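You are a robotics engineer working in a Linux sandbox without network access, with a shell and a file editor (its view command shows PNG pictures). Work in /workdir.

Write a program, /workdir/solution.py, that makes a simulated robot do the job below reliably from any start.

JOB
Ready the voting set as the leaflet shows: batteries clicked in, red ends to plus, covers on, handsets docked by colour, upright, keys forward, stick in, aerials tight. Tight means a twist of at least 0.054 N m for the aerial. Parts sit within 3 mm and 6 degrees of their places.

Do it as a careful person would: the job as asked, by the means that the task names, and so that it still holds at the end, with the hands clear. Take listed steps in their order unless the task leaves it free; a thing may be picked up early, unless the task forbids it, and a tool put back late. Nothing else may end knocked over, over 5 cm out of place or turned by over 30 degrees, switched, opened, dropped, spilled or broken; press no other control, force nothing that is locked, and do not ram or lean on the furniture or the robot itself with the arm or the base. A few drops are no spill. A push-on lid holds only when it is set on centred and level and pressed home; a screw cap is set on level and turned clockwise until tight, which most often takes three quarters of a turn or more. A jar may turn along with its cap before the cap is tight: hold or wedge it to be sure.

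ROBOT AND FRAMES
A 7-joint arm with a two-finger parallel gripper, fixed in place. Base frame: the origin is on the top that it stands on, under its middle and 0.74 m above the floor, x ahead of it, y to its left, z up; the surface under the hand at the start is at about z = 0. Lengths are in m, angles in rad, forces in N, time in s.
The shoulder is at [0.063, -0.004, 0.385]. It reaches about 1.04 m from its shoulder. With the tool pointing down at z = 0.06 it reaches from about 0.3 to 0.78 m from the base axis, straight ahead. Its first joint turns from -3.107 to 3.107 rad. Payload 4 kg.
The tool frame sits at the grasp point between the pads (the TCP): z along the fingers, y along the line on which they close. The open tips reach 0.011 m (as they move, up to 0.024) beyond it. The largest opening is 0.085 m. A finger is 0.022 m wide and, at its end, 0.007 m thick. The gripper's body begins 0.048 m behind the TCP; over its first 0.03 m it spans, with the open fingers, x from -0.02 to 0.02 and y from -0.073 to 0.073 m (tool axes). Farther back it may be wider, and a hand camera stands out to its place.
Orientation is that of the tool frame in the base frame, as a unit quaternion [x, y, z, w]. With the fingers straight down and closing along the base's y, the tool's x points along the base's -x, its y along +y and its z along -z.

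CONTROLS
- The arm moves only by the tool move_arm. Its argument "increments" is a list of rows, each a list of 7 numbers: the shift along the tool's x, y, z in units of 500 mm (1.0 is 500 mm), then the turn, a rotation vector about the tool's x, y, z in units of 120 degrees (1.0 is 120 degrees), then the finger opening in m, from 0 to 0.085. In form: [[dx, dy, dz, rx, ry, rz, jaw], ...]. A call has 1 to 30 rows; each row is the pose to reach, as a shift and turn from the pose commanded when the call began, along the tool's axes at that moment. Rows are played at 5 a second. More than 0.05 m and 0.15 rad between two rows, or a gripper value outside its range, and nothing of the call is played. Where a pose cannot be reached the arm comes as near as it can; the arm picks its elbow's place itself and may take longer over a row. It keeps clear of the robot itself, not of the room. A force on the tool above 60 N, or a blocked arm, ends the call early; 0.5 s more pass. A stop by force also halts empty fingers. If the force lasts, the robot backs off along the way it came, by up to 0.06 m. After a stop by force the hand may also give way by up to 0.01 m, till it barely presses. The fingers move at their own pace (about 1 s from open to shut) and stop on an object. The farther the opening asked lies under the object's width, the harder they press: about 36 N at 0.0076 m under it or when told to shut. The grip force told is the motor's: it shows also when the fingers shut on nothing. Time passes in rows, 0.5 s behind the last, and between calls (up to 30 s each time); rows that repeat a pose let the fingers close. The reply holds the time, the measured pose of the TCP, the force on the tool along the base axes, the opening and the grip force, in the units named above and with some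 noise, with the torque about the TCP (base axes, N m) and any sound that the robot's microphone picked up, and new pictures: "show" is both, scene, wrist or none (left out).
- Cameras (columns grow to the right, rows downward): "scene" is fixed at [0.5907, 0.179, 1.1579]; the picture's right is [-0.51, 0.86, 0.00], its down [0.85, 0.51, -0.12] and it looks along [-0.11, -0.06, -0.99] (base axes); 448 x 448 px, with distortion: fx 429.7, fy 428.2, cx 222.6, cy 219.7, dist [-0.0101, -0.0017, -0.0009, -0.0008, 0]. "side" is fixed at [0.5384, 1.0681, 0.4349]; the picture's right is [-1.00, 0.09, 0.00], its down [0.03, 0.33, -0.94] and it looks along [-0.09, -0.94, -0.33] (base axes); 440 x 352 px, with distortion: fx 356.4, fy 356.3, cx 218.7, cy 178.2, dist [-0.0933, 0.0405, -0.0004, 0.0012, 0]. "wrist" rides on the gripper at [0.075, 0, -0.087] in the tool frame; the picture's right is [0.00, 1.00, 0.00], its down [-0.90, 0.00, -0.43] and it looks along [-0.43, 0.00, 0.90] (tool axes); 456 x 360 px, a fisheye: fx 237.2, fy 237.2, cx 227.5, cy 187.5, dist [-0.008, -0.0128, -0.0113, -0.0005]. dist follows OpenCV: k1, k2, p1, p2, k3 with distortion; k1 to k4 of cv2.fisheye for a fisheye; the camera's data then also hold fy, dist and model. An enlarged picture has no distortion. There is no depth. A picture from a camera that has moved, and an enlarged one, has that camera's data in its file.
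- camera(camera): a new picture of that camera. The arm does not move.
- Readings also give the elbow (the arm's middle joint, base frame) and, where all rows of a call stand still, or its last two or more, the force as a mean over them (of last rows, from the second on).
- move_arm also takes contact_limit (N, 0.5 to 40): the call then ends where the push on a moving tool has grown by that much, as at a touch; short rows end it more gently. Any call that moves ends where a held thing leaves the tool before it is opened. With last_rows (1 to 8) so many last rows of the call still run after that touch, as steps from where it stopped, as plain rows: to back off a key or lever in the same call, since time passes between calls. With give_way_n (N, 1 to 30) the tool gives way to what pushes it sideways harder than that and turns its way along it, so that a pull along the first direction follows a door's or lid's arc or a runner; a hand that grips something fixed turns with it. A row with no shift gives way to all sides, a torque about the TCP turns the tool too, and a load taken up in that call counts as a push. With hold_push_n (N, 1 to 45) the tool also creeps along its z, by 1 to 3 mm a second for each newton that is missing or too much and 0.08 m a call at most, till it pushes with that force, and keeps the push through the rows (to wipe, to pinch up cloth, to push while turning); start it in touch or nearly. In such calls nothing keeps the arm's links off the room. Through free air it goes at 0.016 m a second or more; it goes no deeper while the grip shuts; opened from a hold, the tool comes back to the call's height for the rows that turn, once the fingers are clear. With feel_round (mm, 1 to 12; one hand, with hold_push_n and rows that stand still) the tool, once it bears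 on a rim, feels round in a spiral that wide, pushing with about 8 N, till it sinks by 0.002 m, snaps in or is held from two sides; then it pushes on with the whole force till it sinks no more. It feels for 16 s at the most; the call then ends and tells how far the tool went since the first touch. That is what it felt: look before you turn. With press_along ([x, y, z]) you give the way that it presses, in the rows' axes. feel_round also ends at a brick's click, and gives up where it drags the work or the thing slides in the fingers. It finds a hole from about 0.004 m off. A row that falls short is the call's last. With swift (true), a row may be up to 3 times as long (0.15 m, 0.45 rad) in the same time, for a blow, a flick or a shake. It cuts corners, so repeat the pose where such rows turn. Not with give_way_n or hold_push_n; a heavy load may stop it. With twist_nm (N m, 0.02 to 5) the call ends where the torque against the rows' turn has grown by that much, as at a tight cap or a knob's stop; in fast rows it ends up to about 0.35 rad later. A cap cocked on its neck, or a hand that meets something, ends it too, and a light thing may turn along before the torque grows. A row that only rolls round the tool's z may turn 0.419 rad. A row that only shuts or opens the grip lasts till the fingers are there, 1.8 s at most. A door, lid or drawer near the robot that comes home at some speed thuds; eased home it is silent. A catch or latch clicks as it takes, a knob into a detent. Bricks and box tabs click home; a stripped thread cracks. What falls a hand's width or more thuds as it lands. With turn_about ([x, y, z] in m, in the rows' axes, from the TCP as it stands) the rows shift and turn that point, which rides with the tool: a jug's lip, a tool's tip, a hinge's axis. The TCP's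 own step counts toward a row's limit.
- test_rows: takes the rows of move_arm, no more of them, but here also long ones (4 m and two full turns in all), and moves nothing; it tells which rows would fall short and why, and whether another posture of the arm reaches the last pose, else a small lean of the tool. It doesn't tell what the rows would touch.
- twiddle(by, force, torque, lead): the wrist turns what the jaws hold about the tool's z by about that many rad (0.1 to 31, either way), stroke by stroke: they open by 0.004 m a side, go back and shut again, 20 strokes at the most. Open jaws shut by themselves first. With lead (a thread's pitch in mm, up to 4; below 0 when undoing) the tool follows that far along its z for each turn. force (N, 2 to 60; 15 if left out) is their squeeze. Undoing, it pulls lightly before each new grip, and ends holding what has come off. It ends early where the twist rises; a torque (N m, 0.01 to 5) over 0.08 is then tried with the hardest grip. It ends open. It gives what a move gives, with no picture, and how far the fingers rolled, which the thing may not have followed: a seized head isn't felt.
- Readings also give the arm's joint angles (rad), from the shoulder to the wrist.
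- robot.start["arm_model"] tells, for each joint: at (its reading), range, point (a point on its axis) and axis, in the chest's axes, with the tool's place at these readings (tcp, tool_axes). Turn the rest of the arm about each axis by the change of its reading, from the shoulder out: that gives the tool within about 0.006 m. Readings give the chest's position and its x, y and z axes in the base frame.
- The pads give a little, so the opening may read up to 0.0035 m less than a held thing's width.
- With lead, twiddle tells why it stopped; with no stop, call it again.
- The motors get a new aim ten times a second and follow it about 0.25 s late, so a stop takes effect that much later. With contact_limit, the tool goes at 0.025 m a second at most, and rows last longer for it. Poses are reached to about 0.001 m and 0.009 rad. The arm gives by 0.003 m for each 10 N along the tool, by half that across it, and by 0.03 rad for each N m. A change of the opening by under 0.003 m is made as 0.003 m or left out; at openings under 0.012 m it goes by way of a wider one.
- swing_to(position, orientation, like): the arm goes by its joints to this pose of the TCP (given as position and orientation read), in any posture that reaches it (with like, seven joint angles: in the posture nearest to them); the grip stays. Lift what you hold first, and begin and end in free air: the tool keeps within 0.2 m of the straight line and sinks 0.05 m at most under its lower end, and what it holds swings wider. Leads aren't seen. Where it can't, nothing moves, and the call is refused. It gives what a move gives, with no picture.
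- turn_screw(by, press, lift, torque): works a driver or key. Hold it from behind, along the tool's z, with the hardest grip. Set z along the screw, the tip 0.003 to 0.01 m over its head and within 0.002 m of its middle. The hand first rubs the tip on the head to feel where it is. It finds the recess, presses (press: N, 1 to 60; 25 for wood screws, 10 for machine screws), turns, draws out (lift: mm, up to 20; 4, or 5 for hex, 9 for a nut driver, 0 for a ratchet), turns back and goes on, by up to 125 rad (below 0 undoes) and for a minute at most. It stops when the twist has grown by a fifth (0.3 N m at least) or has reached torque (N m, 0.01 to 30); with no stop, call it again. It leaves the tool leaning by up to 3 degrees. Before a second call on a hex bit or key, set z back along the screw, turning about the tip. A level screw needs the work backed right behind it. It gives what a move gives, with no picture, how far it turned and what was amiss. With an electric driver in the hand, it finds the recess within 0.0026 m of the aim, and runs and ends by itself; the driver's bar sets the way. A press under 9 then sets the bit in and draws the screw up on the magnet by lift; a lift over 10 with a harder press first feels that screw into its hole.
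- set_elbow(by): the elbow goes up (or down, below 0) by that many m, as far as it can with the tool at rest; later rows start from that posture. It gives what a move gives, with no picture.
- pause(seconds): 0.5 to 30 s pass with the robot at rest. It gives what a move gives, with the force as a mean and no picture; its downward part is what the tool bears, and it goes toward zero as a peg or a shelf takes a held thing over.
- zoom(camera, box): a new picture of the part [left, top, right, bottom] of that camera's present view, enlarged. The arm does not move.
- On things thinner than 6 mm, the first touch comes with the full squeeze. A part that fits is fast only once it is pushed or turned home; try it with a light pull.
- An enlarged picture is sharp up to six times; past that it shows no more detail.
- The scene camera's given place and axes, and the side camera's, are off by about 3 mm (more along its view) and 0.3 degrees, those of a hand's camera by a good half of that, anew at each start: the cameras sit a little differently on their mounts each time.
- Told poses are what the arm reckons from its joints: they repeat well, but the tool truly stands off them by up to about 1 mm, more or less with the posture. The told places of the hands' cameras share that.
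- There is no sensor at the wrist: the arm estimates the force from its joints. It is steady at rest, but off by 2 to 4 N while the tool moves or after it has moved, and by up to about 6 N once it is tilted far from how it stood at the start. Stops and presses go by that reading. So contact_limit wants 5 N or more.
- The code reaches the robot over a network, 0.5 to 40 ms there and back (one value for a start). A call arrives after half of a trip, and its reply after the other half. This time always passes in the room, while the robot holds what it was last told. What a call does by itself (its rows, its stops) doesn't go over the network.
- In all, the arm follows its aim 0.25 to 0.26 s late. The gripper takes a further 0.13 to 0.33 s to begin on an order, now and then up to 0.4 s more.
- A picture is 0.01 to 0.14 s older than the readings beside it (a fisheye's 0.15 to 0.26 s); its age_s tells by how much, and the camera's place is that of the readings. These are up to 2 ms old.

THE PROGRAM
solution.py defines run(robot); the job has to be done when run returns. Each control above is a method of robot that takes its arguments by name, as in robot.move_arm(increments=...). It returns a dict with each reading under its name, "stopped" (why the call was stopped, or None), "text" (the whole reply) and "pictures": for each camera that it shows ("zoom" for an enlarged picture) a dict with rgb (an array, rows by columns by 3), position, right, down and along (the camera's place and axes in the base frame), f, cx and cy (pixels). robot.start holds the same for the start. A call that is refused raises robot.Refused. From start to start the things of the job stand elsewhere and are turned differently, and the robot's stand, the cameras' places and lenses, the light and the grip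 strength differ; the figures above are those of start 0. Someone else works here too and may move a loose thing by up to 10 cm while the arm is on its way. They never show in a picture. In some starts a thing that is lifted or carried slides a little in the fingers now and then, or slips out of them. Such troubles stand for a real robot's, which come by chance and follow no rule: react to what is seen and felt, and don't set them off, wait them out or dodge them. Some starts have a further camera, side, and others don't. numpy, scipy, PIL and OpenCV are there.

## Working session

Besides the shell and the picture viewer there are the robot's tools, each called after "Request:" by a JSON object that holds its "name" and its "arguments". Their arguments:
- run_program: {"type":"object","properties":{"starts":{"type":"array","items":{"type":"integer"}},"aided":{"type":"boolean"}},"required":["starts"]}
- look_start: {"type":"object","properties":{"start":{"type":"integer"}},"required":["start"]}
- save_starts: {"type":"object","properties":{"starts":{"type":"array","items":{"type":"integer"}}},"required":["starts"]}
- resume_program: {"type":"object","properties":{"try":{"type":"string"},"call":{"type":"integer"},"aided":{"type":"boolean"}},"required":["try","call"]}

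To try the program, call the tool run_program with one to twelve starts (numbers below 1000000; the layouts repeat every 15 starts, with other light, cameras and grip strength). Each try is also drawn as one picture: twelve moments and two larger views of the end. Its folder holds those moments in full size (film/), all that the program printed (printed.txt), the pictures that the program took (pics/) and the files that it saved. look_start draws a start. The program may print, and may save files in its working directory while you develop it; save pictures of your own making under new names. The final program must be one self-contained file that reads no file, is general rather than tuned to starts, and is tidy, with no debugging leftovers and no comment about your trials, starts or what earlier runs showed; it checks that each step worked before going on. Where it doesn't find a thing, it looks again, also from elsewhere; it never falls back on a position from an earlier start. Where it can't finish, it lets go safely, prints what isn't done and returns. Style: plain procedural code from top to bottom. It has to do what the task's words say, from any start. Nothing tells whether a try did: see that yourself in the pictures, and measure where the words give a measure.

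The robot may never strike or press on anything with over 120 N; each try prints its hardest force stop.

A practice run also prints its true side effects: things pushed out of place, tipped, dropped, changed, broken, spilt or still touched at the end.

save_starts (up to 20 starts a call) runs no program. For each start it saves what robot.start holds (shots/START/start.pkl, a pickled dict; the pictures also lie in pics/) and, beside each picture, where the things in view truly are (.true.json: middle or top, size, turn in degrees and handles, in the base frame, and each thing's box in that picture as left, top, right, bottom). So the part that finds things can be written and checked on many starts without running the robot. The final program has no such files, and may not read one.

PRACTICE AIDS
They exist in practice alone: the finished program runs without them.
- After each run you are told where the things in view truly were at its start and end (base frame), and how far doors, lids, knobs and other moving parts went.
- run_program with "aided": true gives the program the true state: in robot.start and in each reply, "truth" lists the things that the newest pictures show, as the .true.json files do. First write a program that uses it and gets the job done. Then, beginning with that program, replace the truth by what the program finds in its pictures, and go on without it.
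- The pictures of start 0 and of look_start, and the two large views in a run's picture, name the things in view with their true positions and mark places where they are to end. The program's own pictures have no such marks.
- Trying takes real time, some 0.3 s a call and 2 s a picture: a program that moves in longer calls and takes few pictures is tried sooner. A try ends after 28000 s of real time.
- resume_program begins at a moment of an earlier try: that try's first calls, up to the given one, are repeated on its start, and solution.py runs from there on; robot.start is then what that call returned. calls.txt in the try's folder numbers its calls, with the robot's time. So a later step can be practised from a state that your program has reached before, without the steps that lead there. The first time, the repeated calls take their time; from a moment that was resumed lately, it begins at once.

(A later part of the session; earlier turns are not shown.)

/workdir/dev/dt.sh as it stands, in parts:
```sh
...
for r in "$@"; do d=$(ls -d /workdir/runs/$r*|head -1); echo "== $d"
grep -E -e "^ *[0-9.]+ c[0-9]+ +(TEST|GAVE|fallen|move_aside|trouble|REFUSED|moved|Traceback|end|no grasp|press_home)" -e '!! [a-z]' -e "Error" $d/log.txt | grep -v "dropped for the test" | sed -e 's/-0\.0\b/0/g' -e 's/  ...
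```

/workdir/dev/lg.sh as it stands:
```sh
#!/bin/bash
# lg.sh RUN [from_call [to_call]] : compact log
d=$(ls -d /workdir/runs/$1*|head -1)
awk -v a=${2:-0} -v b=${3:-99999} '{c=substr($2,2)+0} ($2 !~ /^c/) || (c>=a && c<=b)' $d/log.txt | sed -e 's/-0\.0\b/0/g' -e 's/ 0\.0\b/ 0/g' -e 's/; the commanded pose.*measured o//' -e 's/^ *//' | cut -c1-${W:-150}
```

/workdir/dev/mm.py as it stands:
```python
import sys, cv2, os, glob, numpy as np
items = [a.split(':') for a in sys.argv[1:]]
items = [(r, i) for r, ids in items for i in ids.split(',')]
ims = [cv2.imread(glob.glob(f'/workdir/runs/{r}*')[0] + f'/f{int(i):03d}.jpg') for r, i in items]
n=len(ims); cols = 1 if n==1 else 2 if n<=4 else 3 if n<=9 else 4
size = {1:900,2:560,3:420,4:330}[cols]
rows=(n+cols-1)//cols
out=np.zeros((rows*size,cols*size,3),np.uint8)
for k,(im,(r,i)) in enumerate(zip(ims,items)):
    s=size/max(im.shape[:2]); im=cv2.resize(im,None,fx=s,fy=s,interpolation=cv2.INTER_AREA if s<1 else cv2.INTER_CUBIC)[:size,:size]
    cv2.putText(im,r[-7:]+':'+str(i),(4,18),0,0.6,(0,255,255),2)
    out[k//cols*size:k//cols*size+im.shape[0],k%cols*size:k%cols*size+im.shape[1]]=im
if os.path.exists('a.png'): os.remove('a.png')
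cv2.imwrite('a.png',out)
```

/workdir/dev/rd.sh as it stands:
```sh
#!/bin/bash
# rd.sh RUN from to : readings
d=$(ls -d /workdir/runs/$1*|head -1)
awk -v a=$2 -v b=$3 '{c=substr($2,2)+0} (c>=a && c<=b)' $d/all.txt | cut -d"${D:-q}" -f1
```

View /workdir/dev/a.png

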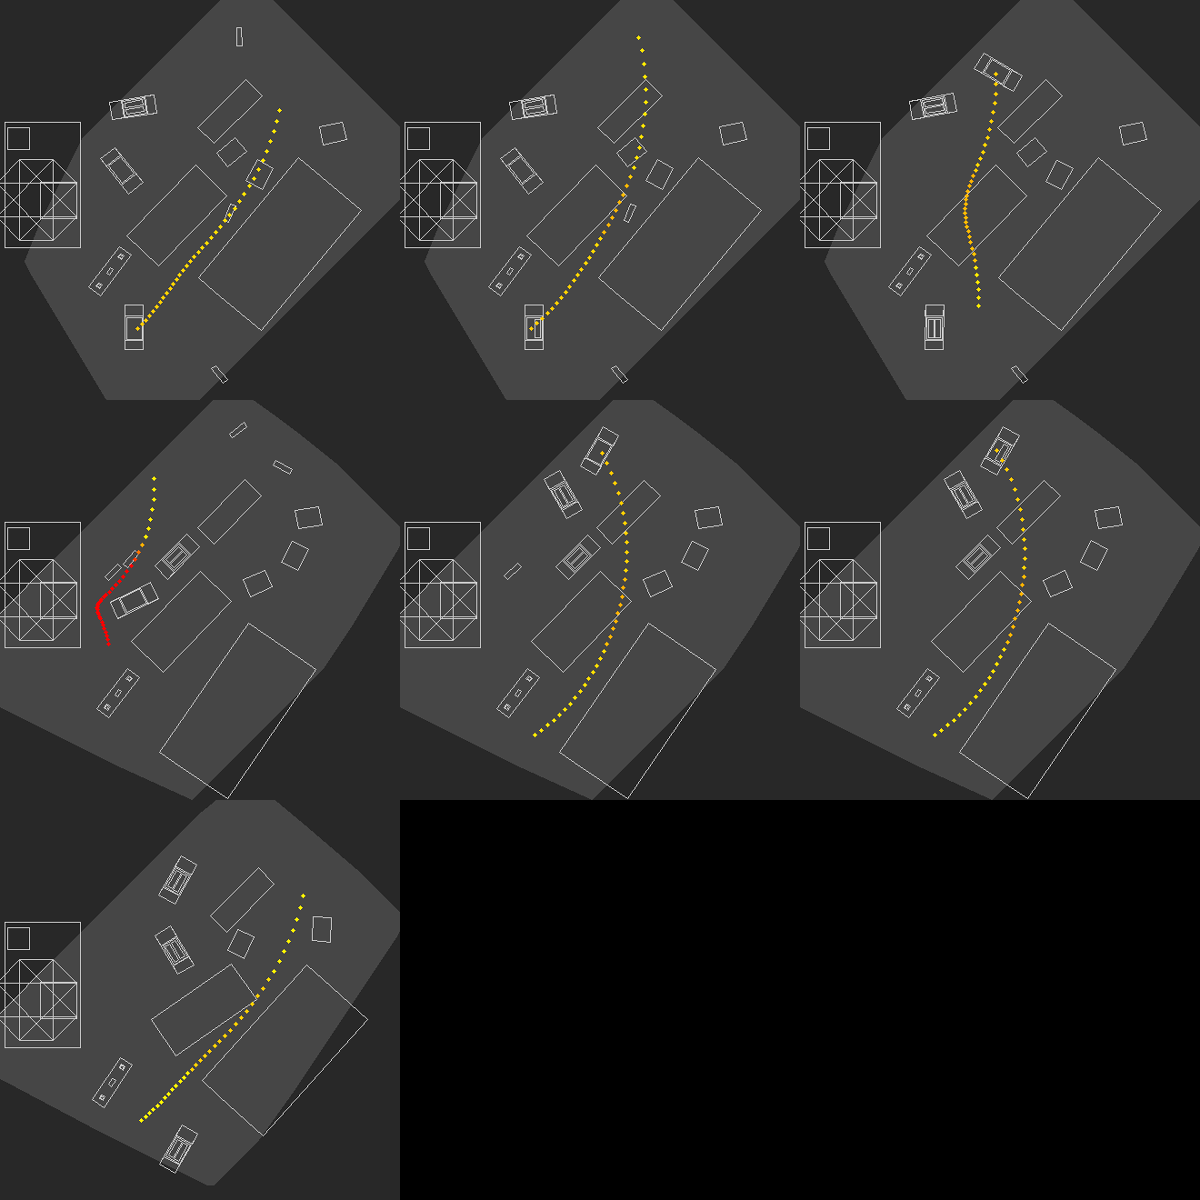

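Request:
{"name": "run_program", "arguments": {"starts": [0,3,2], "aided": true}}

```text
start 0: the program ran to its end; ended at 1233 s after 1059 calls; force stops 0; side effects: none; picture: runs/029_start0/film.png
truly, at the start (base frame, m): voting dock middle [0.385, -0.044, 0.027], turned -134.0 degrees; blue voting handset middle [0.234, 0.08, 0.012], turned 129.0 degrees; green voting handset middle [0.123, -0.135, 0.012], turned -114.0 degrees; orange voting handset middle [0.316, 0.168, 0.012], turned 9.0 degrees; battery middle [0.668, 0.247, 0.007], turned -132.0 degrees; battery middle [0.626, 0.201, 0.007], turned 114.0 degrees; blue battery cover middle [0.815, 0.184, 0.006], turned -168.0 degrees; battery middle [0.557, 0.448, 0.007], turned -89.0 degrees; battery middle [0.425, 0.395, 0.007], turned 67.0 degrees; green battery cover middle [0.536, 0.131, 0.006], turned -140.0 degrees; battery middle [0.53, -0.037, 0.007], turned -110.0 degrees; battery middle [0.391, 0.286, 0.007], turned 140.0 degrees; orange battery cover middle [0.612, 0.069, 0.006], turned -119.0 degrees; aerial middle [0.231, -0.161, 0.05], turned -127.0 degrees; aerial middle [0.171, -0.241, 0.05], turned -127.0 degrees; receiver stick middle [0.201, -0.201, 0.035], turned -127.0 degrees
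truly, at the end (base frame, m): voting dock middle [0.385, -0.044, 0.027], turned -134.0 degrees; blue voting handset middle [0.43, 0.024, 0.083], turned 114.0 degrees; green voting handset middle [0.374, -0.034, 0.083], turned 154.0 degrees; orange voting handset middle [0.318, -0.091, 0.083], turned 148.0 degrees; battery middle [0.38, -0.027, 0.086], turned -134.0 degrees; battery middle [0.368, -0.04, 0.086], turned -134.0 degrees; blue battery cover middle [0.434, 0.02, 0.086], turned -107.0 degrees; battery middle [0.424, 0.017, 0.086], turned 46.0 degrees; battery middle [0.324, -0.085, 0.086], turned 71.0 degrees; green battery cover middle [0.378, -0.038, 0.086], turned -135.0 degrees; battery middle [0.436, 0.03, 0.086], turned -139.0 degrees; battery middle [0.312, -0.098, 0.086], turned 46.0 degrees; orange battery cover middle [0.322, -0.095, 0.086], turned 45.0 degrees; aerial middle [0.231, -0.161, 0.05], turned -127.0 degrees; aerial middle [0.171, -0.241, 0.05], turned -127.0 degrees; receiver stick middle [0.269, -0.377, 0.01], turned -96.0 degrees
batteries in the green handset: the green handset slipped out of the fingers
batteries in the blue handset: the battery 1 slipped out of the fingers
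docking the orange handset: the orange handset sticks in its slot
the stick: the stick does not show clearly
the stick: the stick lies out of reach
the stick: the stick lies out of reach
the stick: the stick lies out of reach
the stick: the stick lies out of reach
the stick: the stick lies out of reach
the stick: the stick lies out of reach
the stick: the stick lies out of reach
Not done: the stick; the left aerial; the right aerial

start 3: the program ran to its end; ended at 1271 s after 1099 calls; force stops 0; side effects: none; picture: runs/029_start3/film.png
truly, at the start (base frame, m): voting dock middle [0.46, -0.028, 0.027], turned 35.0 degrees; blue voting handset middle [0.286, 0.04, 0.012], turned -74.0 degrees; green voting handset middle [0.183, -0.053, 0.012], turned -132.0 degrees; orange voting handset middle [0.386, 0.138, 0.012], turned -62.0 degrees; battery middle [0.602, 0.069, 0.007], turned -54.0 degrees; battery middle [0.455, 0.403, 0.007], turned 177.0 degrees; blue battery cover middle [0.784, 0.194, 0.006], turned 87.0 degrees; battery middle [0.35, 0.273, 0.007], turned -50.0 degrees; battery middle [0.547, 0.393, 0.007], turned -178.0 degrees; green battery cover middle [0.562, 0.154, 0.006], turned -116.0 degrees; battery middle [0.428, 0.283, 0.007], turned -141.0 degrees; battery middle [0.679, 0.175, 0.007], turned -170.0 degrees; orange battery cover middle [0.734, 0.29, 0.006], turned 79.0 degrees; aerial middle [0.238, -0.186, 0.05], turned -124.0 degrees; aerial middle [0.183, -0.269, 0.05], turned -124.0 degrees; receiver stick middle [0.211, -0.228, 0.035], turned -124.0 degrees
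truly, at the end (base frame, m): voting dock middle [0.46, -0.028, 0.027], turned 35.0 degrees; blue voting handset middle [0.403, -0.087, 0.083], turned -66.0 degrees; green voting handset middle [0.469, -0.041, 0.083], turned -69.0 degrees; orange voting handset middle [0.534, 0.004, 0.083], turned -61.0 degrees; battery middle [0.41, -0.081, 0.086], turned -145.0 degrees; battery middle [0.476, -0.035, 0.086], turned -145.0 degrees; blue battery cover middle [0.4, -0.082, 0.086], turned -45.0 degrees; battery middle [0.541, 0.01, 0.086], turned -145.0 degrees; battery middle [0.395, -0.092, 0.086], turned 35.0 degrees; green battery cover middle [0.466, -0.036, 0.086], turned -63.0 degrees; battery middle [0.526, 0.0, 0.086], turned -145.0 degrees; battery middle [0.462, -0.046, 0.086], turned 36.0 degrees; orange battery cover middle [0.531, 0.009, 0.086], turned -118.0 degrees; aerial middle [0.238, -0.186, 0.05], turned -124.0 degrees; aerial middle [0.183, -0.269, 0.05], turned -123.0 degrees; receiver stick middle [0.429, 0.176, 0.005], turned 0.0 degrees
batteries in the blue handset: the battery 1 slipped out of the fingers
batteries in the blue handset: the battery 1 was not between the fingers
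batteries in the blue handset: the battery 1 did not click in
the orange cover: the orange cover slipped out of the fingers
docking the green handset: the green handset slipped out of the fingers
the stick: the stick does not go in
the stick: the stick does not show clearly
the stick: the stick lies out of reach
the stick: the stick lies out of reach
the stick: the stick lies out of reach
the stick: the stick lies out of reach
the stick: the stick lies out of reach
the stick: the stick lies out of reach
Not done: the stick; the left aerial; the right aerial

start 2: the program ran to its end; ended at 1396 s after 1188 calls; force stops 0; side effects: none; picture: runs/029_start2/film.png
truly, at the start (base frame, m): voting dock middle [0.488, 0.038, 0.027], turned 28.0 degrees; blue voting handset middle [0.361, 0.137, 0.012], turned -139.0 degrees; green voting handset middle [0.216, 0.164, 0.012], turned -106.0 degrees; orange voting handset middle [0.472, 0.241, 0.012], turned -141.0 degrees; battery middle [0.465, 0.362, 0.007], turned -128.0 degrees; battery middle [0.874, 0.329, 0.007], turned -164.0 degrees; blue battery cover middle [0.65, 0.304, 0.006], turned 24.0 degrees; battery middle [0.601, 0.499, 0.007], turned -92.0 degrees; battery middle [0.665, 0.144, 0.007], turned -131.0 degrees; green battery cover middle [0.599, 0.212, 0.006], turned -66.0 degrees; battery middle [0.345, 0.359, 0.007], turned 101.0 degrees; battery middle [0.29, 0.256, 0.007], turned 75.0 degrees; orange battery cover middle [0.788, 0.218, 0.006], turned -139.0 degrees; aerial middle [0.4, -0.14, 0.05], turned -154.0 degrees; aerial middle [0.311, -0.184, 0.05], turned -154.0 degrees; receiver stick middle [0.356, -0.162, 0.035], turned -154.0 degrees
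truly, at the end (base frame, m): voting dock middle [0.488, 0.038, 0.027], turned 28.0 degrees; blue voting handset middle [0.425, -0.015, 0.083], turned -55.0 degrees; green voting handset middle [0.495, 0.024, 0.083], turned 119.0 degrees; orange voting handset middle [0.566, 0.062, 0.083], turned 118.0 degrees; battery middle [0.574, 0.066, 0.086], turned -152.0 degrees; battery middle [0.417, -0.018, 0.086], turned 28.0 degrees; blue battery cover middle [0.423, -0.009, 0.086], turned 13.0 degrees; battery middle [0.433, -0.01, 0.086], turned 28.0 degrees; battery middle [0.503, 0.029, 0.086], turned -160.0 degrees; green battery cover middle [0.492, 0.029, 0.086], turned 121.0 degrees; battery middle [0.558, 0.058, 0.086], turned 29.0 degrees; battery middle [0.487, 0.02, 0.086], turned 31.0 degrees; orange battery cover middle [0.563, 0.067, 0.086], turned 118.0 degrees; aerial middle [0.4, -0.14, 0.05], turned -154.0 degrees; aerial middle [0.311, -0.184, 0.05], turned -154.0 degrees; receiver stick middle [0.41, 0.19, 0.023], turned 179.0 degrees
batteries in the orange handset: the battery 6 slipped out of the fingers
batteries in the green handset: the battery 1 slipped out of the fingers
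batteries in the blue handset: the battery 4 slipped out of the fingers
the stick: the stick does not go in
the stick: the stick does not go in
the stick: the stick does not show clearly
the stick: the stick does not show clearly
the stick: the stick was not held as it seemed
the stick: the stick lies out of reach
the stick: the stick lies out of reach
the stick: the stick lies out of reach
Not done: the stick; the left aerial; the right aerial
```

```bash
cd /workdir/dev; for r in 029_start0 029_start3 029_start2; do echo == $r; awk '/take stick/{f=1} f' ../runs/$r/log.txt | sed -e 's/-0\.0\b/0/g' -e 's/ 0\.0\b/ 0/g' -e 's/^ *[0-9.]* //' -e 's/  */ /g' | grep -v -e "low way" -e followed -e overview -e survey -e let_go | cut -c1-140 | head -${N:-32}; done
```

```text
== 029_start0
c971 take stick fn
c978 locate f075 stick d [1.8 2.4 0.3 0 0 0.2] share 0.81 at [202.1 -201.9 35.3 0 0 -126.3]
c978 move_aside stick list
c978 take stick fn
c982 locate f076 stick d [0.7 -1.0 0 0 0 -0.1] share 0.56 at [200.9 -201.9 35.3 0 0 -126.4]
c991 -> {pitch=-0.262 offset=0.000 width=0.009 opening=0.026 cost=0.657 total=0.712}
c991 set_down [270.0 -350.0 23.0 0 0 -90.0]
c991 line_up fn
c994 regard f077 stick d [0.4 0.5 -0.2 0.1 -17.5 0] share 0.85 at [270.0 -350.6 82.5 -13.5 -14.0 -89.2]
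c998 regard f078 stick d [0.7 -0.3 0 0 -1.8 0] share 0.68 at [270.2 -350.4 83.7 -1.6 -1.2 -89.9]
c999 -> [270.0 -350.0 23.0 0 0 -90.0]
c1002 press 0.0284 3
c1006 -> 0.0447
c1007 -> stick
c1008 take stick fn
c1014 moved stick [20.4 11.7 0 0 0 61.7]
c1015 trouble the stick does not show clearly
c1015 locate f079 stick d [5.0 2.1 0 0 0 -0.3] share 0.08 at [287.2 -371.4 23.0 0 0 -28.6]
c1021 fallen f080 stick [889.3 -234.7 18.8 46.7 -9.5 45.4] yaw 39 tilt 46 truth ([0.269, -0.377, 0.01], -96.0, 90) 0.7s
c1021 examine stick
c1021 trouble the stick lies out of reach
c1027 fallen f082 stick [881.3 -242.9 18.6 47.6 -3.6 49.8] yaw 44 tilt 46 truth ([0.269, -0.377, 0.01], -96.0, 90) 0.8s
c1027 examine stick
c1027 trouble the stick lies out of reach
c1033 fallen f084 stick [864.9 -258.7 18.2 46.6 8.6 59.5] yaw 57 tilt 45 truth ([0.269, -0.377, 0.01], -96.0, 90) 0.8s
c1033 examine stick
c1033 trouble the stick lies out of reach
c1039 fallen f086 stick [889.8 -234.2 18.2 48.0 -16.0 37.2] yaw 29 tilt 50 truth ([0.269, -0.377, 0.01], -96.0, 90) 0.8s
c1039 examine stick
c1039 trouble the stick lies out of reach
c1045 fallen f088 stick [886.0 -237.6 18.9 46.6 -3.9 51.5] yaw 46 tilt 45 truth ([0.269, -0.377, 0.01], -96.0, 90) 0.8s
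c1045 examine stick
== 029_start3
c995 take stick fn
c1002 locate f080 stick d [0.9 -2.8 0.3 0 0 -0.1] share 0.81 at [211.3 -228.0 35.3 0 0 56.4]
c1011 -> {pitch=-0.262 offset=0.000 width=0.019 opening=0.027 cost=1.298 total=1.461}
c1011 line_up fn dock
c1015 regard f081 stick d [-0.6 -0.2 -0.2 10.7 0 0.1] share 0.57 at [470.3 28.1 123.2 4.4 -13.6 -144.7]
c1017 locate f082 dock d [0.6 -0.6 -0.4 0 0 0] share 0.99 at [460.2 -27.6 22.8 0 0 35.0]
c1017 -> [470.0 28.1 64.3 0 0 -145.0]
c1024 locate f083 dock d [0.1 -0.2 -0.1 0 0 0] share 1.00 at [460.4 -27.8 22.6 0 0 35.0]
c1024 feel_in [470.2 28.0 64.1 0 0 -145.0] 0.0035 2.5000
c1028 press 0.0886 3.5000
c1032 -> 0.0923
c1033 !! stopped in row 5: it sank and bears again, or is held from two sides; the commanded pose is now the measured o [] z 90.1 F [0.8, -0
c1035 trouble the stick does not go in
c1035 set_down [430.0 150.0 23.0 0 0 180.0]
c1035 line_up fn
c1038 regard f084 stick d [0 1.3 -0.3 -12.1 -0.1 0] share 0.87 at [429.9 148.5 82.8 0 -18.9 178.9]
c1039 -> [430.0 150.0 23.0 0 0 180.0]
c1045 press 0.0311 3
c1049 -> 0.0469
c1050 -> stick
c1057 take stick fn
c1060 moved stick [9.5 -13.6 0 0 0 34.7]
c1061 trouble the stick does not show clearly
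c1061 locate f086 stick d [2.8 0.3 0 0 0 -2.2] share 0.24 at [431.8 171.3 23.0 0 0 -176.4]
c1067 fallen f087 stick [760.6 -168.4 10.4 43.6 94.7 141.4] yaw 159 tilt 73 truth ([0.429, 0.176, 0.005], 0, 90) 0.9s
c1067 examine stick
c1067 trouble the stick lies out of reach
c1073 fallen f089 stick [757.5 -170.4 10.3 46.5 92.7 138.7] yaw 156 tilt 73 truth ([0.429, 0.176, 0.005], 0, 90) 0.8s
c1073 examine stick
c1073 trouble the stick lies out of reach
c1079 fallen f091 stick [771.0 -157.0 10.3 42.8 95.2 140.9] yaw 159 tilt 73 truth ([0.429, 0.176, 0.005], 0, 90) 0.8s
c1079 examine stick
== 029_start2
c937 take stick fn
c944 locate f072 stick d [0.9 -0.2 -0.7 0 0 -0.8] share 0.77 at [355.3 -162.3 34.3 0 0 26.3]
c952 -> {pitch=0.000 offset=0.000 width=0.019 opening=0.027 cost=1.118 total=1.175}
c952 line_up fn dock
c955 regard f073 stick d [-0.3 -0.7 -0.4 1.5 0 0] share 0.92 at [502.0 92.2 120.3 1.6 0.6 28.6]
c957 locate f074 dock d [0.1 -0.3 -0.1 0 0 0] share 0.98 at [487.7 37.6 21.5 0 0 28.4]
c957 -> [503.9 91.8 63.0 0 0 28.4]
c962 locate f075 dock d [0.0 -0.4 -0.1 0 0 0] share 0.97 at [488.0 37.3 21.4 0 0 28.4]
c962 feel_in [504.1 91.5 62.9 0 0 28.4] 0.0035 2.5000
c965 press 0.0886 3.5000
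c970 -> 0.0906
c972 trouble the stick does not go in
c972 set_down [470.0 190.0 23.0 0 0 30.0]
c972 line_up fn
c975 regard f076 stick d [0.3 1.3 0.6 -0.7 0 -0.1] share 0.86 at [469.9 190.8 83.0 -1.0 -0.3 30.1]
c976 -> [470.0 190.0 23.0 0 0 30.0]
c982 press 0.0321 3
c986 -> 0.0478
c987 -> stick
c995 take stick fn
c999 locate f078 stick d [-0.8 0.1 0.5 0 0 -0.2] share 0.72 at [469.7 187.4 23.5 0 0 29.7]
c1008 -> {pitch=0.000 offset=0.000 width=0.019 opening=0.035 cost=0.004 total=0.022}
c1008 line_up fn dock
c1011 regard f079 stick d [-0.2 0.1 -0.7 -1.4 0 0] share 0.69 at [503.6 91.5 122.1 -1.3 -0.7 28.3]
c1013 locate f080 dock d [-0.3 0.6 0.5 0 0 0] share 1.00 at [487.4 37.7 21.9 0 0 28.4]
c1013 -> [503.6 91.9 63.4 0 0 28.4]
c1021 locate f081 dock d [0 0.4 0.4 0 0 0] share 1.00 at [487.2 38.0 22.3 0 0 28.4]
c1021 feel_in [503.3 92.2 63.8 0 0 28.4] 0.0035 2.5000
c1027 press 0.0896 3.5000
c1031 -> 0.0931
c1032 !! stopped in row 5: it sank and bears again, or is held from two sides; the commanded pose is now the measured o [] z 91.2 F [-0.2, -
c1034 trouble the stick does not go in
```

```bash
cd /workdir/dev; python3 mm.py 029_start0:75,76,77,78 029_start3:80,81,83,84 029_start2:72,73,75,79; ./rd.sh 029_start2 962 971 | cut -c1-110; ./rd.sh 029_start2 1024 1033 | cut -c1-110; ./lg.sh 028_start1 1000 1075 | grep -v "^[0-9. ]*c[0-9]* *-> [a-z\[]" | cut -c1-130
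```

```text
1115.0 c963 [503.8 92.9 109.3 91.8 153.5 -0.7] F [0.1, 0.4, 1.1] M [0.0, 0.03, 0.18] w 0.0187 28.8 
1116.2 c964 [504.0 92.3 96.0 91.7 153.4 -1.4] F [-0.5, 0.0, 0.7] M [0.02, -0.06, 0.17] w 0.0187 28.8 
1117.1 c965 [503.8 92.2 94.2 92.0 153.9 -0.5] F [0.2, -0.3, 0.6] M [0.08, 0.01, 0.07] w 0.0187 28.1 
1117.8 c966 [503.5 92.5 93.0 92.0 153.9 -0.7] F [-1.0, -0.8, 0.7] M [0.15, -0.16, 0.1] w 0.0187 28.8 
1118.5 c967 [503.5 92.8 92.3 92.0 153.9 -0.5] F [-0.8, -0.1, 0.1] M [0.12, -0.04, 0.02] w 0.0187 29.0 
1119.2 c968 [504.0 92.9 91.8 92.1 154.0 -0.7] F [-1.5, 1.4, 1.8] M [0.09, 0.03, 0.04] w 0.0187 28.7 
1120.0 c969 [503.9 92.5 91.6 92.0 153.9 -0.4] F [-0.2, 2.4, 2.4] M [0.13, -0.01, 0.02] w 0.0187 29.3 
1120.7 c970 [503.6 92.9 90.6 92.2 153.9 -0.5] F [-0.9, 1.7, 4.4] M [0.07, 0.0, 0.04] w 0.0187 29.3 
1137.4 c971 [504.5 94.6 90.3 93.0 152.7 -3.9] F [-2.3, 0.5, 4.7] M [0.12, 0.01, -0.06] w 0.0187 29.2 
1193.2 c1024 [505.1 91.3 94.7 -154.0 92.0 2.5] F [-1.5, -0.7, 1.7] M [0.18, -0.08, 0.1] w 0.0187 30.1 
1194.1 c1025 [503.2 92.7 95.6 -153.9 92.0 1.3] F [0.0, -1.3, -0.7] M [0.29, 0.04, 0.04] w 0.0187 31.1 
1195.0 c1026 [503.9 91.2 95.5 -153.9 92.0 1.3] F [0.3, -0.5, -0.4] M [0.15, 0.18, 0.01] w 0.0187 30.7 
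1196.0 c1027 [503.3 92.6 95.5 -153.9 92.0 1.3] F [1.0, -0.8, 0.3] M [0.24, 0.2, 0.05] w 0.0187 30.6 
1196.7 c1028 [503.3 92.7 94.4 -153.9 92.0 1.3] F [0.0, -0.5, 0.7] M [0.19, 0.07, 0.16] w 0.0187 30.6 
1197.4 c1029 [503.3 92.8 93.3 -153.9 92.0 1.3] F [0.1, -1.2, 1.3] M [0.24, 0.1, 0.17] w 0.0187 30.9 
1198.1 c1030 [503.6 92.8 93.1 -153.9 92.0 1.3] F [-0.3, -0.3, 3.5] M [0.11, 0.0, 0.16] w 0.0187 30.2 
1198.8 c1031 [503.7 92.8 93.1 -153.9 92.0 1.3] F [-1.0, -0.5, 6.3] M [0.09, 0.05, 0.16] w 0.0187 30.1 
1208.3 c1032 [504.9 91.5 91.2 154.4 -92.5 -1.3] F [-0.2, -0.9, 1.8] M [0.2, -0.09, 0.03] w 0.0187 29.9 
1209.8 c1033 [504.9 91.5 91.2 154.3 -92.4 -1.3] F [-0.7, -1.2, 1.7] M [0.21, -0.06, 0.02] w 0.0187 30.7 
1231.1 c1003  locate f088 stick d [-0.4 -0.9 -0.2 0 0 0.1] share 0.58 at [222.1 -260.0 34.3 0 0 -128.1]
1240.4 c1010  -> {pitch=0.000 offset=0.000 width=0.009 opening=0.026 cost=0.166 total=0.197}
1240.4 c1010 set_down [270.0 -370.0 23.0 0 0 -150.0]
1240.4 c1010  line_up fn
1244.7 c1015   regard f089 stick d [0 -0.4 -0.6 0 -0.9 0] share 0.69 at [269.9 -369.7 82.3 -1.3 0 -149.9]
1249.7 c1019  press 0.0329 3
1254.8 c1026   -> 0.0476
1254.8 c1026  let_go
1257.9 c1028take stick fn
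1265.2 c1033 locate f090 stick d [0.4 -0.5 0 0 0 0.4] share 0.78 at [270.0 -370.0 23.0 0 0 -149.5]
1276.1 c1042 -> {pitch=0.000 offset=0.000 width=0.019 opening=0.035 cost=0.001 total=0.059}
1276.1 c1042line_up fn dock
1279.7 c1045 regard f091 stick d [0.6 -0.1 -2.0 1.5 0 0] share 0.90 at [399.2 -116.4 122.3 1.0 -1.8 -134.6]
1279.7 c1047 locate f092 dock d [-0.1 -0.4 -0.6 0 0 0] share 0.96 at [398.5 -59.5 22.1 0 0 -134.3]
1285.8 c1053locate f093 dock d [0.1 -0.3 -0.3 0 0 0.1] share 1.00 at [398.2 -59.3 21.8 0 0 -134.2]
1285.8 c1053feel_in [398.9 -115.8 63.3 0 0 -134.2] 0.0035 2.5000
1291.7 c1059 press 0.0901 3.5000
1297.6 c1067  -> 0.0901
1297.6 c1067press 0.0821 20 0.0020
1302.0 c1073 !!  ['heard: snap'] z 82.8 F [0.7, 0.6, 14.6] w 0.0189
1303.4 c1075 -> 0.0828
1303.4 c1075let_go 0.0050
```

View /workdir/dev/a.png

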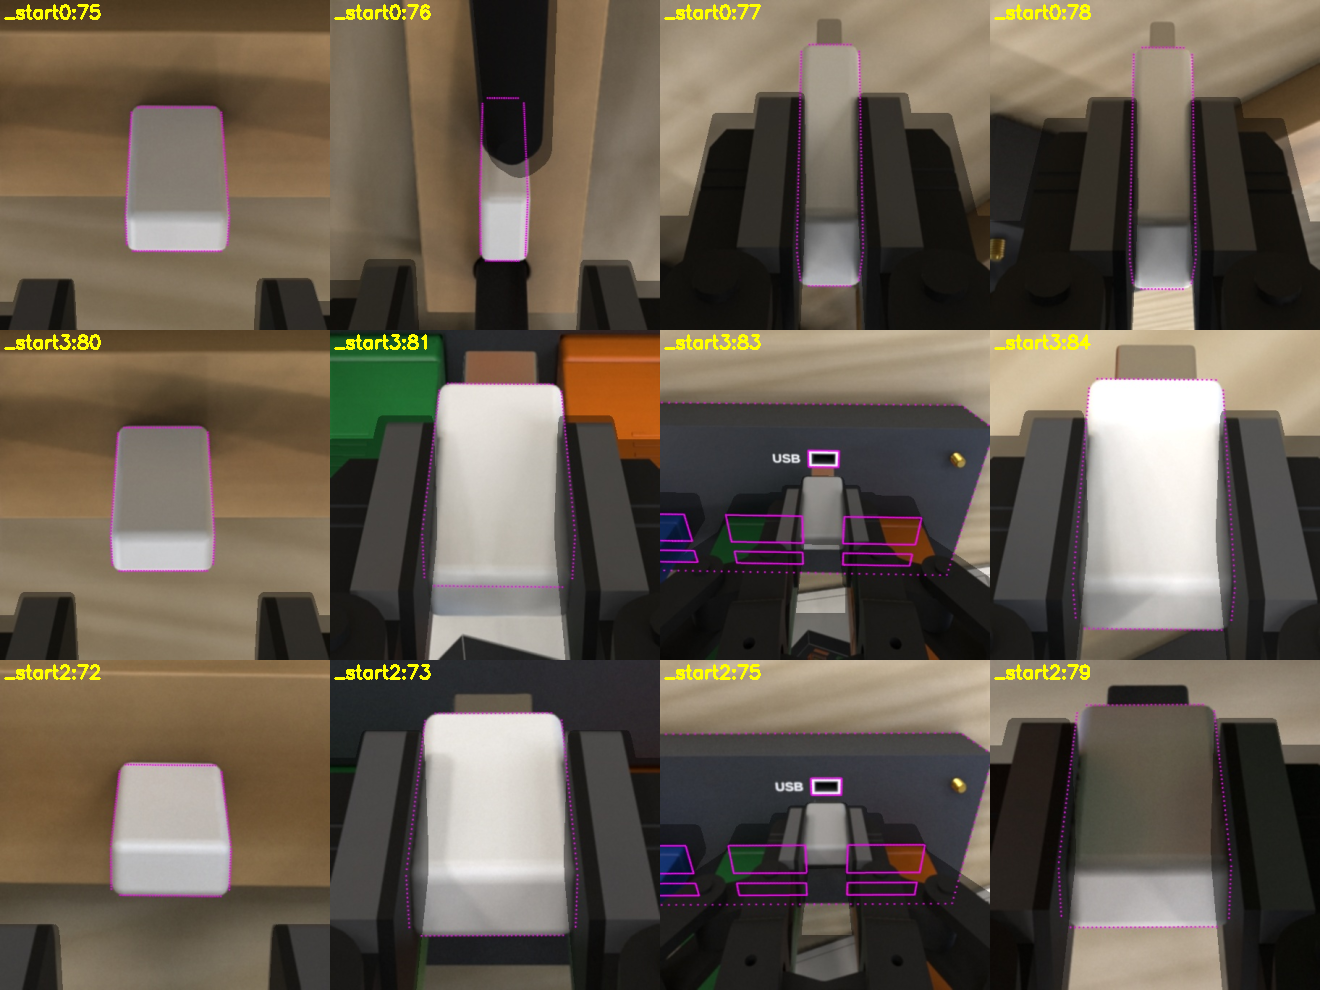

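```bash
cd /workdir/dev && wc -l p*.py && cat p1_geometry.py p2_arm.py
```

```text
   196 p1_geometry.py
    79 p2_arm.py
   271 p3_vision.py
   306 p4_space.py
   215 p5_plans.py
   391 p6_looking.py
   209 p6b_fallen.py
   243 p7_handling.py
   365 p8_job.py
  2275 total
"""Readies the voting set: batteries, covers, handsets, receiver stick, aerials.

Poses are 4 x 4 matrices in the base frame; lengths are in m, angles in rad.
"""
import itertools

import cv2
import numpy as np
from scipy.spatial import ConvexHull
from scipy.spatial.transform import Rotation

MM = 0.001
DEG = np.pi / 180
X, Y, Z = np.eye(3)
COLOURS = ("orange", "green", "blue")

bot = {}      # the robot, its last readings and its calibration
world = {}    # name -> what is known about that thing


# ---------------------------------------------------------------- poses

def unit(v):
    return np.asarray(v, float) / (np.linalg.norm(v) + 1e-12)


def pose(R=None, p=(0, 0, 0)):
    T = np.eye(4)
    if R is not None:
        T[:3, :3] = R
    T[:3, 3] = p
    return T


def shift(x=0.0, y=0.0, z=0.0):
    return pose(None, (x, y, z))


def turn(axis, angle=1.0):
    return pose(cv2.Rodrigues(np.asarray(axis, float) * angle)[0])


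def inverse(T):
    return pose(T[:3, :3].T, -T[:3, :3].T @ T[:3, 3])


def apply(T, points):
    return np.asarray(points, float) @ T[:3, :3].T + T[:3, 3]


def moved(T, v):
    return shift(*v) @ T


def flat(x, y, z, yaw):
    return shift(x, y, z) @ turn(Z, yaw)


def yaw_of(T):
    return np.arctan2(T[1, 0], T[0, 0])


def rotvec(R):
    return Rotation.from_matrix(R[:3, :3]).as_rotvec()


def gap(A, B):
    """Distance and angle between two poses."""
    return np.linalg.norm(A[:3, 3] - B[:3, 3]), np.linalg.norm(rotvec(inverse(A) @ B))


def between(A, B, t):
    T = A @ turn(rotvec(inverse(A) @ B), t)
    T[:3, 3] = (1 - t) * A[:3, 3] + t * B[:3, 3]
    return T


def levelled(T):
    """The nearest pose in which a thing rests on one of its faces."""
    k = np.argmax(np.abs(T[2, :3]))
    axis = np.cross(T[:3, k] * np.sign(T[2, k]), Z)
    return pose(turn(unit(axis), np.arcsin(np.linalg.norm(axis)))[:3, :3] @ T[:3, :3], T[:3, 3])


def hand_down(p, yaw, pitch=0.0, roll=0.0):
    """Tool pose with the camera's side toward yaw; pitch swings the fingers toward that side."""
    return flat(*p, yaw) @ turn(X, np.pi) @ turn(Y, pitch) @ turn(X, roll)


# ---------------------------------------------------------------- shapes (given in mm)
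# A shape is a list of convex parts, each a set of points and a radius of rounding.

def box(x0, x1, y0, y1, z0, z1, r=0.0):
    corners = itertools.product((x0 + r, x1 - r), (y0 + r, y1 - r), (z0 + r, z1 - r))
    return np.array(list(corners), float) * MM, r * MM


def patch(x, y, length, width, z=0.0):
    return box(x - length / 2, x + length / 2, y - width / 2, y + width / 2, z, z)


def rod(axis, rings, r=0.0):
    """A round part along an axis, through rings of (place, diameter)."""
    a = np.linspace(0, 2 * np.pi, 24, endpoint=False)
    points = [np.roll([s, (d / 2 - r) * np.cos(t), (d / 2 - r) * np.sin(t)], axis) for s, d in rings for t in a]
    return np.array(points) * MM, r * MM


def tip_reach(width):
    """How far the finger tips stand beyond the TCP at this opening."""
    return np.sqrt(0.05715 ** 2 - (width / 2 - 0.006) ** 2) - 0.03298


def pad(width, side):
    tip, y = tip_reach(width) / MM, width / 2 / MM
    rim = [(s * (11 - 3.6 + 3.6 * np.cos(a)), tip - 3.6 + 3.6 * np.sin(a))
           for s in (1, -1) for a in np.linspace(0, np.pi / 2, 5)]
    rim += [(11, tip - 36), (-11, tip - 36)]
    return np.array([(x, side * d, z) for x, z in rim for d in (y, y + 6.6)]) * MM, 0.0


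def finger_backs(width):
    """What stands behind the pads: finger bones, links and the gripper's body."""
    tip, y = tip_reach(width) / MM, width / 2 / MM
    parts = [box(-20, 20, -40, 40, -90, -47)]
    for side in (1, -1):
        knuckle = box(-15, 15, side * (y + 1), side * (y + 22), tip - 50, tip - 37)[0]
        root = box(-20, 20, side * 6, side * 62, -78, -70)[0]
        parts += [box(-8, 8, side * (y + 6), side * (y + 13.5), tip - 40, tip - 4),
                  (np.vstack([knuckle, root]), 0.0)]
    return parts


def fingers(width):
    return [pad(width, 1), pad(width, -1)] + finger_backs(width)


def placed(shape, T):
    return [(apply(T, points), r) for points, r in shape]


def rectangle(half_x, half_y, z, count=32):
    """Points spread round a rectangle, in m."""
    corners = np.array([[1, 1], [-1, 1], [-1, -1], [1, -1], [1, 1]]) * [half_x, half_y]
    way = np.cumsum([0, half_x, half_y, half_x, half_y])
    s = (np.arange(count) + 0.5) / count * way[-1]
    return np.column_stack([np.interp(s, way, corners[:, 0]), np.interp(s, way, corners[:, 1]), np.full(count, z)])


def grid(xs, ys, zs):
    return np.array(list(itertools.product(xs, ys, zs)), float)


# ---------------------------------------------------------------- the things
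# Each frame lies in the middle of its thing; the leaflet's lies in its lower edge.
# battery: x to the red end.  handset: x to the top, z to the back.  cover: z to the outside.
# stick and aerial: z away from the plug or nut.  dock and leaflet: y to the back.

HALF = {kind: np.array(size) * MM / 2 for kind, size in {
    "battery": (50, 14.2, 14.2), "cover": (66, 50, 11), "handset": (124, 50, 23), "stick": (19, 9.5, 46),
    "aerial": (14, 14, 91), "dock": (270, 120, 44), "holder": (140, 40, 22), "rack": (186, 62, 10),
    "leaflet": (420, 314, 0)}.items()}
SHAPES = {
    "battery": [rod(0, [(-24.2, 14.2), (23.2, 14.2)], 0.5)],
    "cover": [box(-33, 33, -25, 25, -5.5, 5.2, 0.6)],
    "handset": [box(-62, 62, -25, 25, -11.5, 11.5, 1.8)],
    "open handset": [box(-62, -30.4, -25, 25, -11.5, 11.5, 1.8), box(36.4, 62, -25, 25, -11.5, 11.5, 1.8),
                     box(-62, 62, -25, 25, -11.5, 1.2, 1.8), box(-27, 33, -21.5, 21.5, 0, 4)],
    "stick": [box(-9.45, 9.45, -4.75, 4.75, -11.7, 23, 1.0)],
    "aerial": [rod(2, [(-45.5, 12.9), (-0.7, 14), (42.5, 7.9), (45.5, 4.1)])],
    "dock": [box(-134.8, 134.8, -59.9, 59.9, -22, 22)],
    "holder": [box(-70, 70, -20, 20, -11, 11)],
    "rack": [box(-93, 93, -31, 31, -5, 5)],
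    "leaflet": [(np.array([[x, y, z] for x in (-210, 210) for y, z in ((0, 4), (157, 270))]) * MM, 0.0)]}
PAINT = {"battery": "battery", "stick": "white", "aerial": "dark", "dock": "dark", "holder": "tan", "rack": "tan",
         "leaflet": "white"}

LEVEL = np.eye(4)
UPRIGHT = turn(Y, -90 * DEG)
FACES = [LEVEL, turn(X, np.pi)] + [turn(axis, a * DEG) for axis in (X, Y) for a in (90, -90)]
RESTS = {"handset": [LEVEL, UPRIGHT] + FACES[1:4], "cover": [LEVEL] + FACES[2:4], "battery": [LEVEL],
         "stick": [LEVEL] + FACES[2:4], "aerial": [LEVEL] + FACES[4:]}

SHEET = shift(0, 0.0785, 0.137) @ turn(X, 59.5 * DEG)
SLOTS = (-80, 0, 80)
DOCK_MARKS = [patch(x, -44.1, 50.2, 12.2, 22) for x in SLOTS] + [patch(40, 40, 18.1, 11.1, 22)]
DOCK_SLOTS = [patch(x, -16.1, 51.6, 24.6, 22) for x in SLOTS]
STUDS = np.array([(-117, 42, 22), (117, 42, 22)]) * MM
PLUG = box(-6, 6, -2.3, 2.3, -23, -11.7)
KEYS = patch(12.5, 0, 85, 40, -11.5)
CELLS = [patch(3, y, 48, 12, 4) for y in (-9, 9)]
CELL_PRINT = [patch(1.85, y, 38.1, 9.7, -6.5) for y in (-8.9, 8.9)]
HOLLOWS = {"dock": [patch(x, -16.1, 54, 27, -1.5) for x in SLOTS] + [patch(40, 40, 15, 8, 18.5)],
           "rack": [patch(x, 0, 17, 54, 0) for x in range(-75, 76, 30)],
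           "holder": [patch(x, 0, 17, 17, -7) for x in (-50, 50)] + [patch(0, 0, 22, 12, 1)],
           "open handset": [patch(3, 0, 56, 35, -3.4)]}


# ---------------------------------------------------------------- the arm's kinematics

def read_arm_model(start):
    model = start["arm_model"]
    chest = pose(np.array(start["chest axes"]).T, start["chest position"])
    bot["at"] = np.array(model["at"])
    bot["limits"] = np.array(model["range"]).T + [[0.12, 0.1, 0.12, 0.3, 0.12, 0.1, 0.25],
                                                  [-0.12, -0.1, -0.12, -0.1, -0.12, -0.1, -0.25]]
    bot["points"] = apply(chest, model["point"])
    bot["axes"] = np.array([unit(chest[:3, :3] @ axis) for axis in model["axis"]])
    axes = Rotation.from_matrix(np.array(model["tool_axes"]).T).as_matrix()
    bot["tcp"] = chest @ pose(axes, model["tcp"])


def forward(q):
    """Tool poses, and points on and directions of the joints' axes, for rows of joint angles."""
    T = np.tile(np.eye(4), (len(q), 1, 1))
    points, axes = [], []
    for j, (point, axis) in enumerate(zip(bot["points"], bot["axes"])):
        points.append(T[:, :3, :3] @ point + T[:, :3, 3])
        axes.append(T[:, :3, :3] @ axis)
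        step = np.tile(np.eye(4), (len(q), 1, 1))
        step[:, :3, :3] = Rotation.from_rotvec(np.outer(q[:, j] - bot["at"][j], axis)).as_matrix()
        step[:, :3, 3] = point - step[:, :3, :3] @ point
        T = T @ step
    return T @ bot["tcp"], np.stack(points, 1), np.stack(axes, 1)


def solve(goals, q, rounds=25):
    """Joint angles near q that reach each of the tool poses, and which of them do."""
    goals, q = np.asarray(goals), np.clip(q, *bot["limits"])
    for _ in range(rounds + 1):
        T, points, axes = forward(q)
        twist = Rotation.from_matrix(goals[:, :3, :3] @ T[:, :3, :3].transpose(0, 2, 1)).as_rotvec()
        miss = np.hstack([goals[:, :3, 3] - T[:, :3, 3], 0.3 * twist])
        if np.abs(miss).max() < 0.0002:
            break
        J = np.concatenate([np.cross(axes, T[:, None, :3, 3] - points), 0.3 * axes], 2)
        free = np.ones(q.shape + (1,))
        for _ in range(2):
            K = J * free
            step = (K @ np.linalg.solve(K.transpose(0, 2, 1) @ K + 1e-4 * np.eye(6), miss[..., None]))[..., 0]
            free[(q <= bot["limits"][0]) & (step < 0) | (q >= bot["limits"][1]) & (step > 0)] = 0
        q = np.clip(q + step / np.maximum(1, np.abs(step).max(1, keepdims=True) / 0.4), *bot["limits"])
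    return q, np.abs(miss).max(1) < 0.0008


def strain(q):
    """How awkward a posture is: the elbow swung aside, stretched or folded, a wrist near its end."""
    over = np.maximum(np.abs(q[:, 4:]) - [1.2, 1.6, 2.3], 0)
    return (0.5 * q[:, 2] ** 2 + np.sum(over ** 2 * [0.5, 4, 2], 1)
            + 6 * np.maximum(0.7 - q[:, 3], 0) ** 2 + 10 * np.maximum(q[:, 3] - 2.2, 0) ** 2)


def postures(goals):
    """The easiest elbow-up posture for each tool pose, and its strain (inf where there is none)."""
    goals = np.asarray(goals)
    wrist = goals[:, :3, 3] - 0.31 * goals[:, :3, 2] - bot["points"][1]
    best, cost = np.zeros((len(goals), 7)), np.full(len(goals), np.inf)
    span = np.linalg.norm(wrist, axis=1)
    for swivel in (0.0, 0.6, -0.6):
        i = np.flatnonzero((span > 0.24) & (span < 0.74) & (cost > 0.3))
        if len(i) == 0:
            break
        q = np.zeros((len(i), 7))
        q[:, 0] = np.arctan2(wrist[i, 1], wrist[i, 0]) + swivel
        q[:, 2] = swivel
        q[:, 3] = np.arccos(np.clip((span[i] ** 2 - 0.2759) / 0.2645, -1, 1))
        q[:, 1] = np.arccos(wrist[i, 2] / span[i]) - np.arcsin(0.3143 * np.sin(q[:, 3]) / span[i])
        q[:, 5] = 0.5
        T = forward(q)[0]
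        q[:, 6] = np.arctan2(-np.sum(goals[i, :3, 0] * T[:, :3, 1], 1), np.sum(goals[i, :3, 0] * T[:, :3, 0], 1))
        q, reached = solve(goals[i], q)
        new = np.where(reached & (np.abs(q[:, 2]) < 1.4), strain(q), np.inf)
        better = new < cost[i]
        best[i[better]], cost[i[better]] = q[better], new[better]
    return best, cost
```

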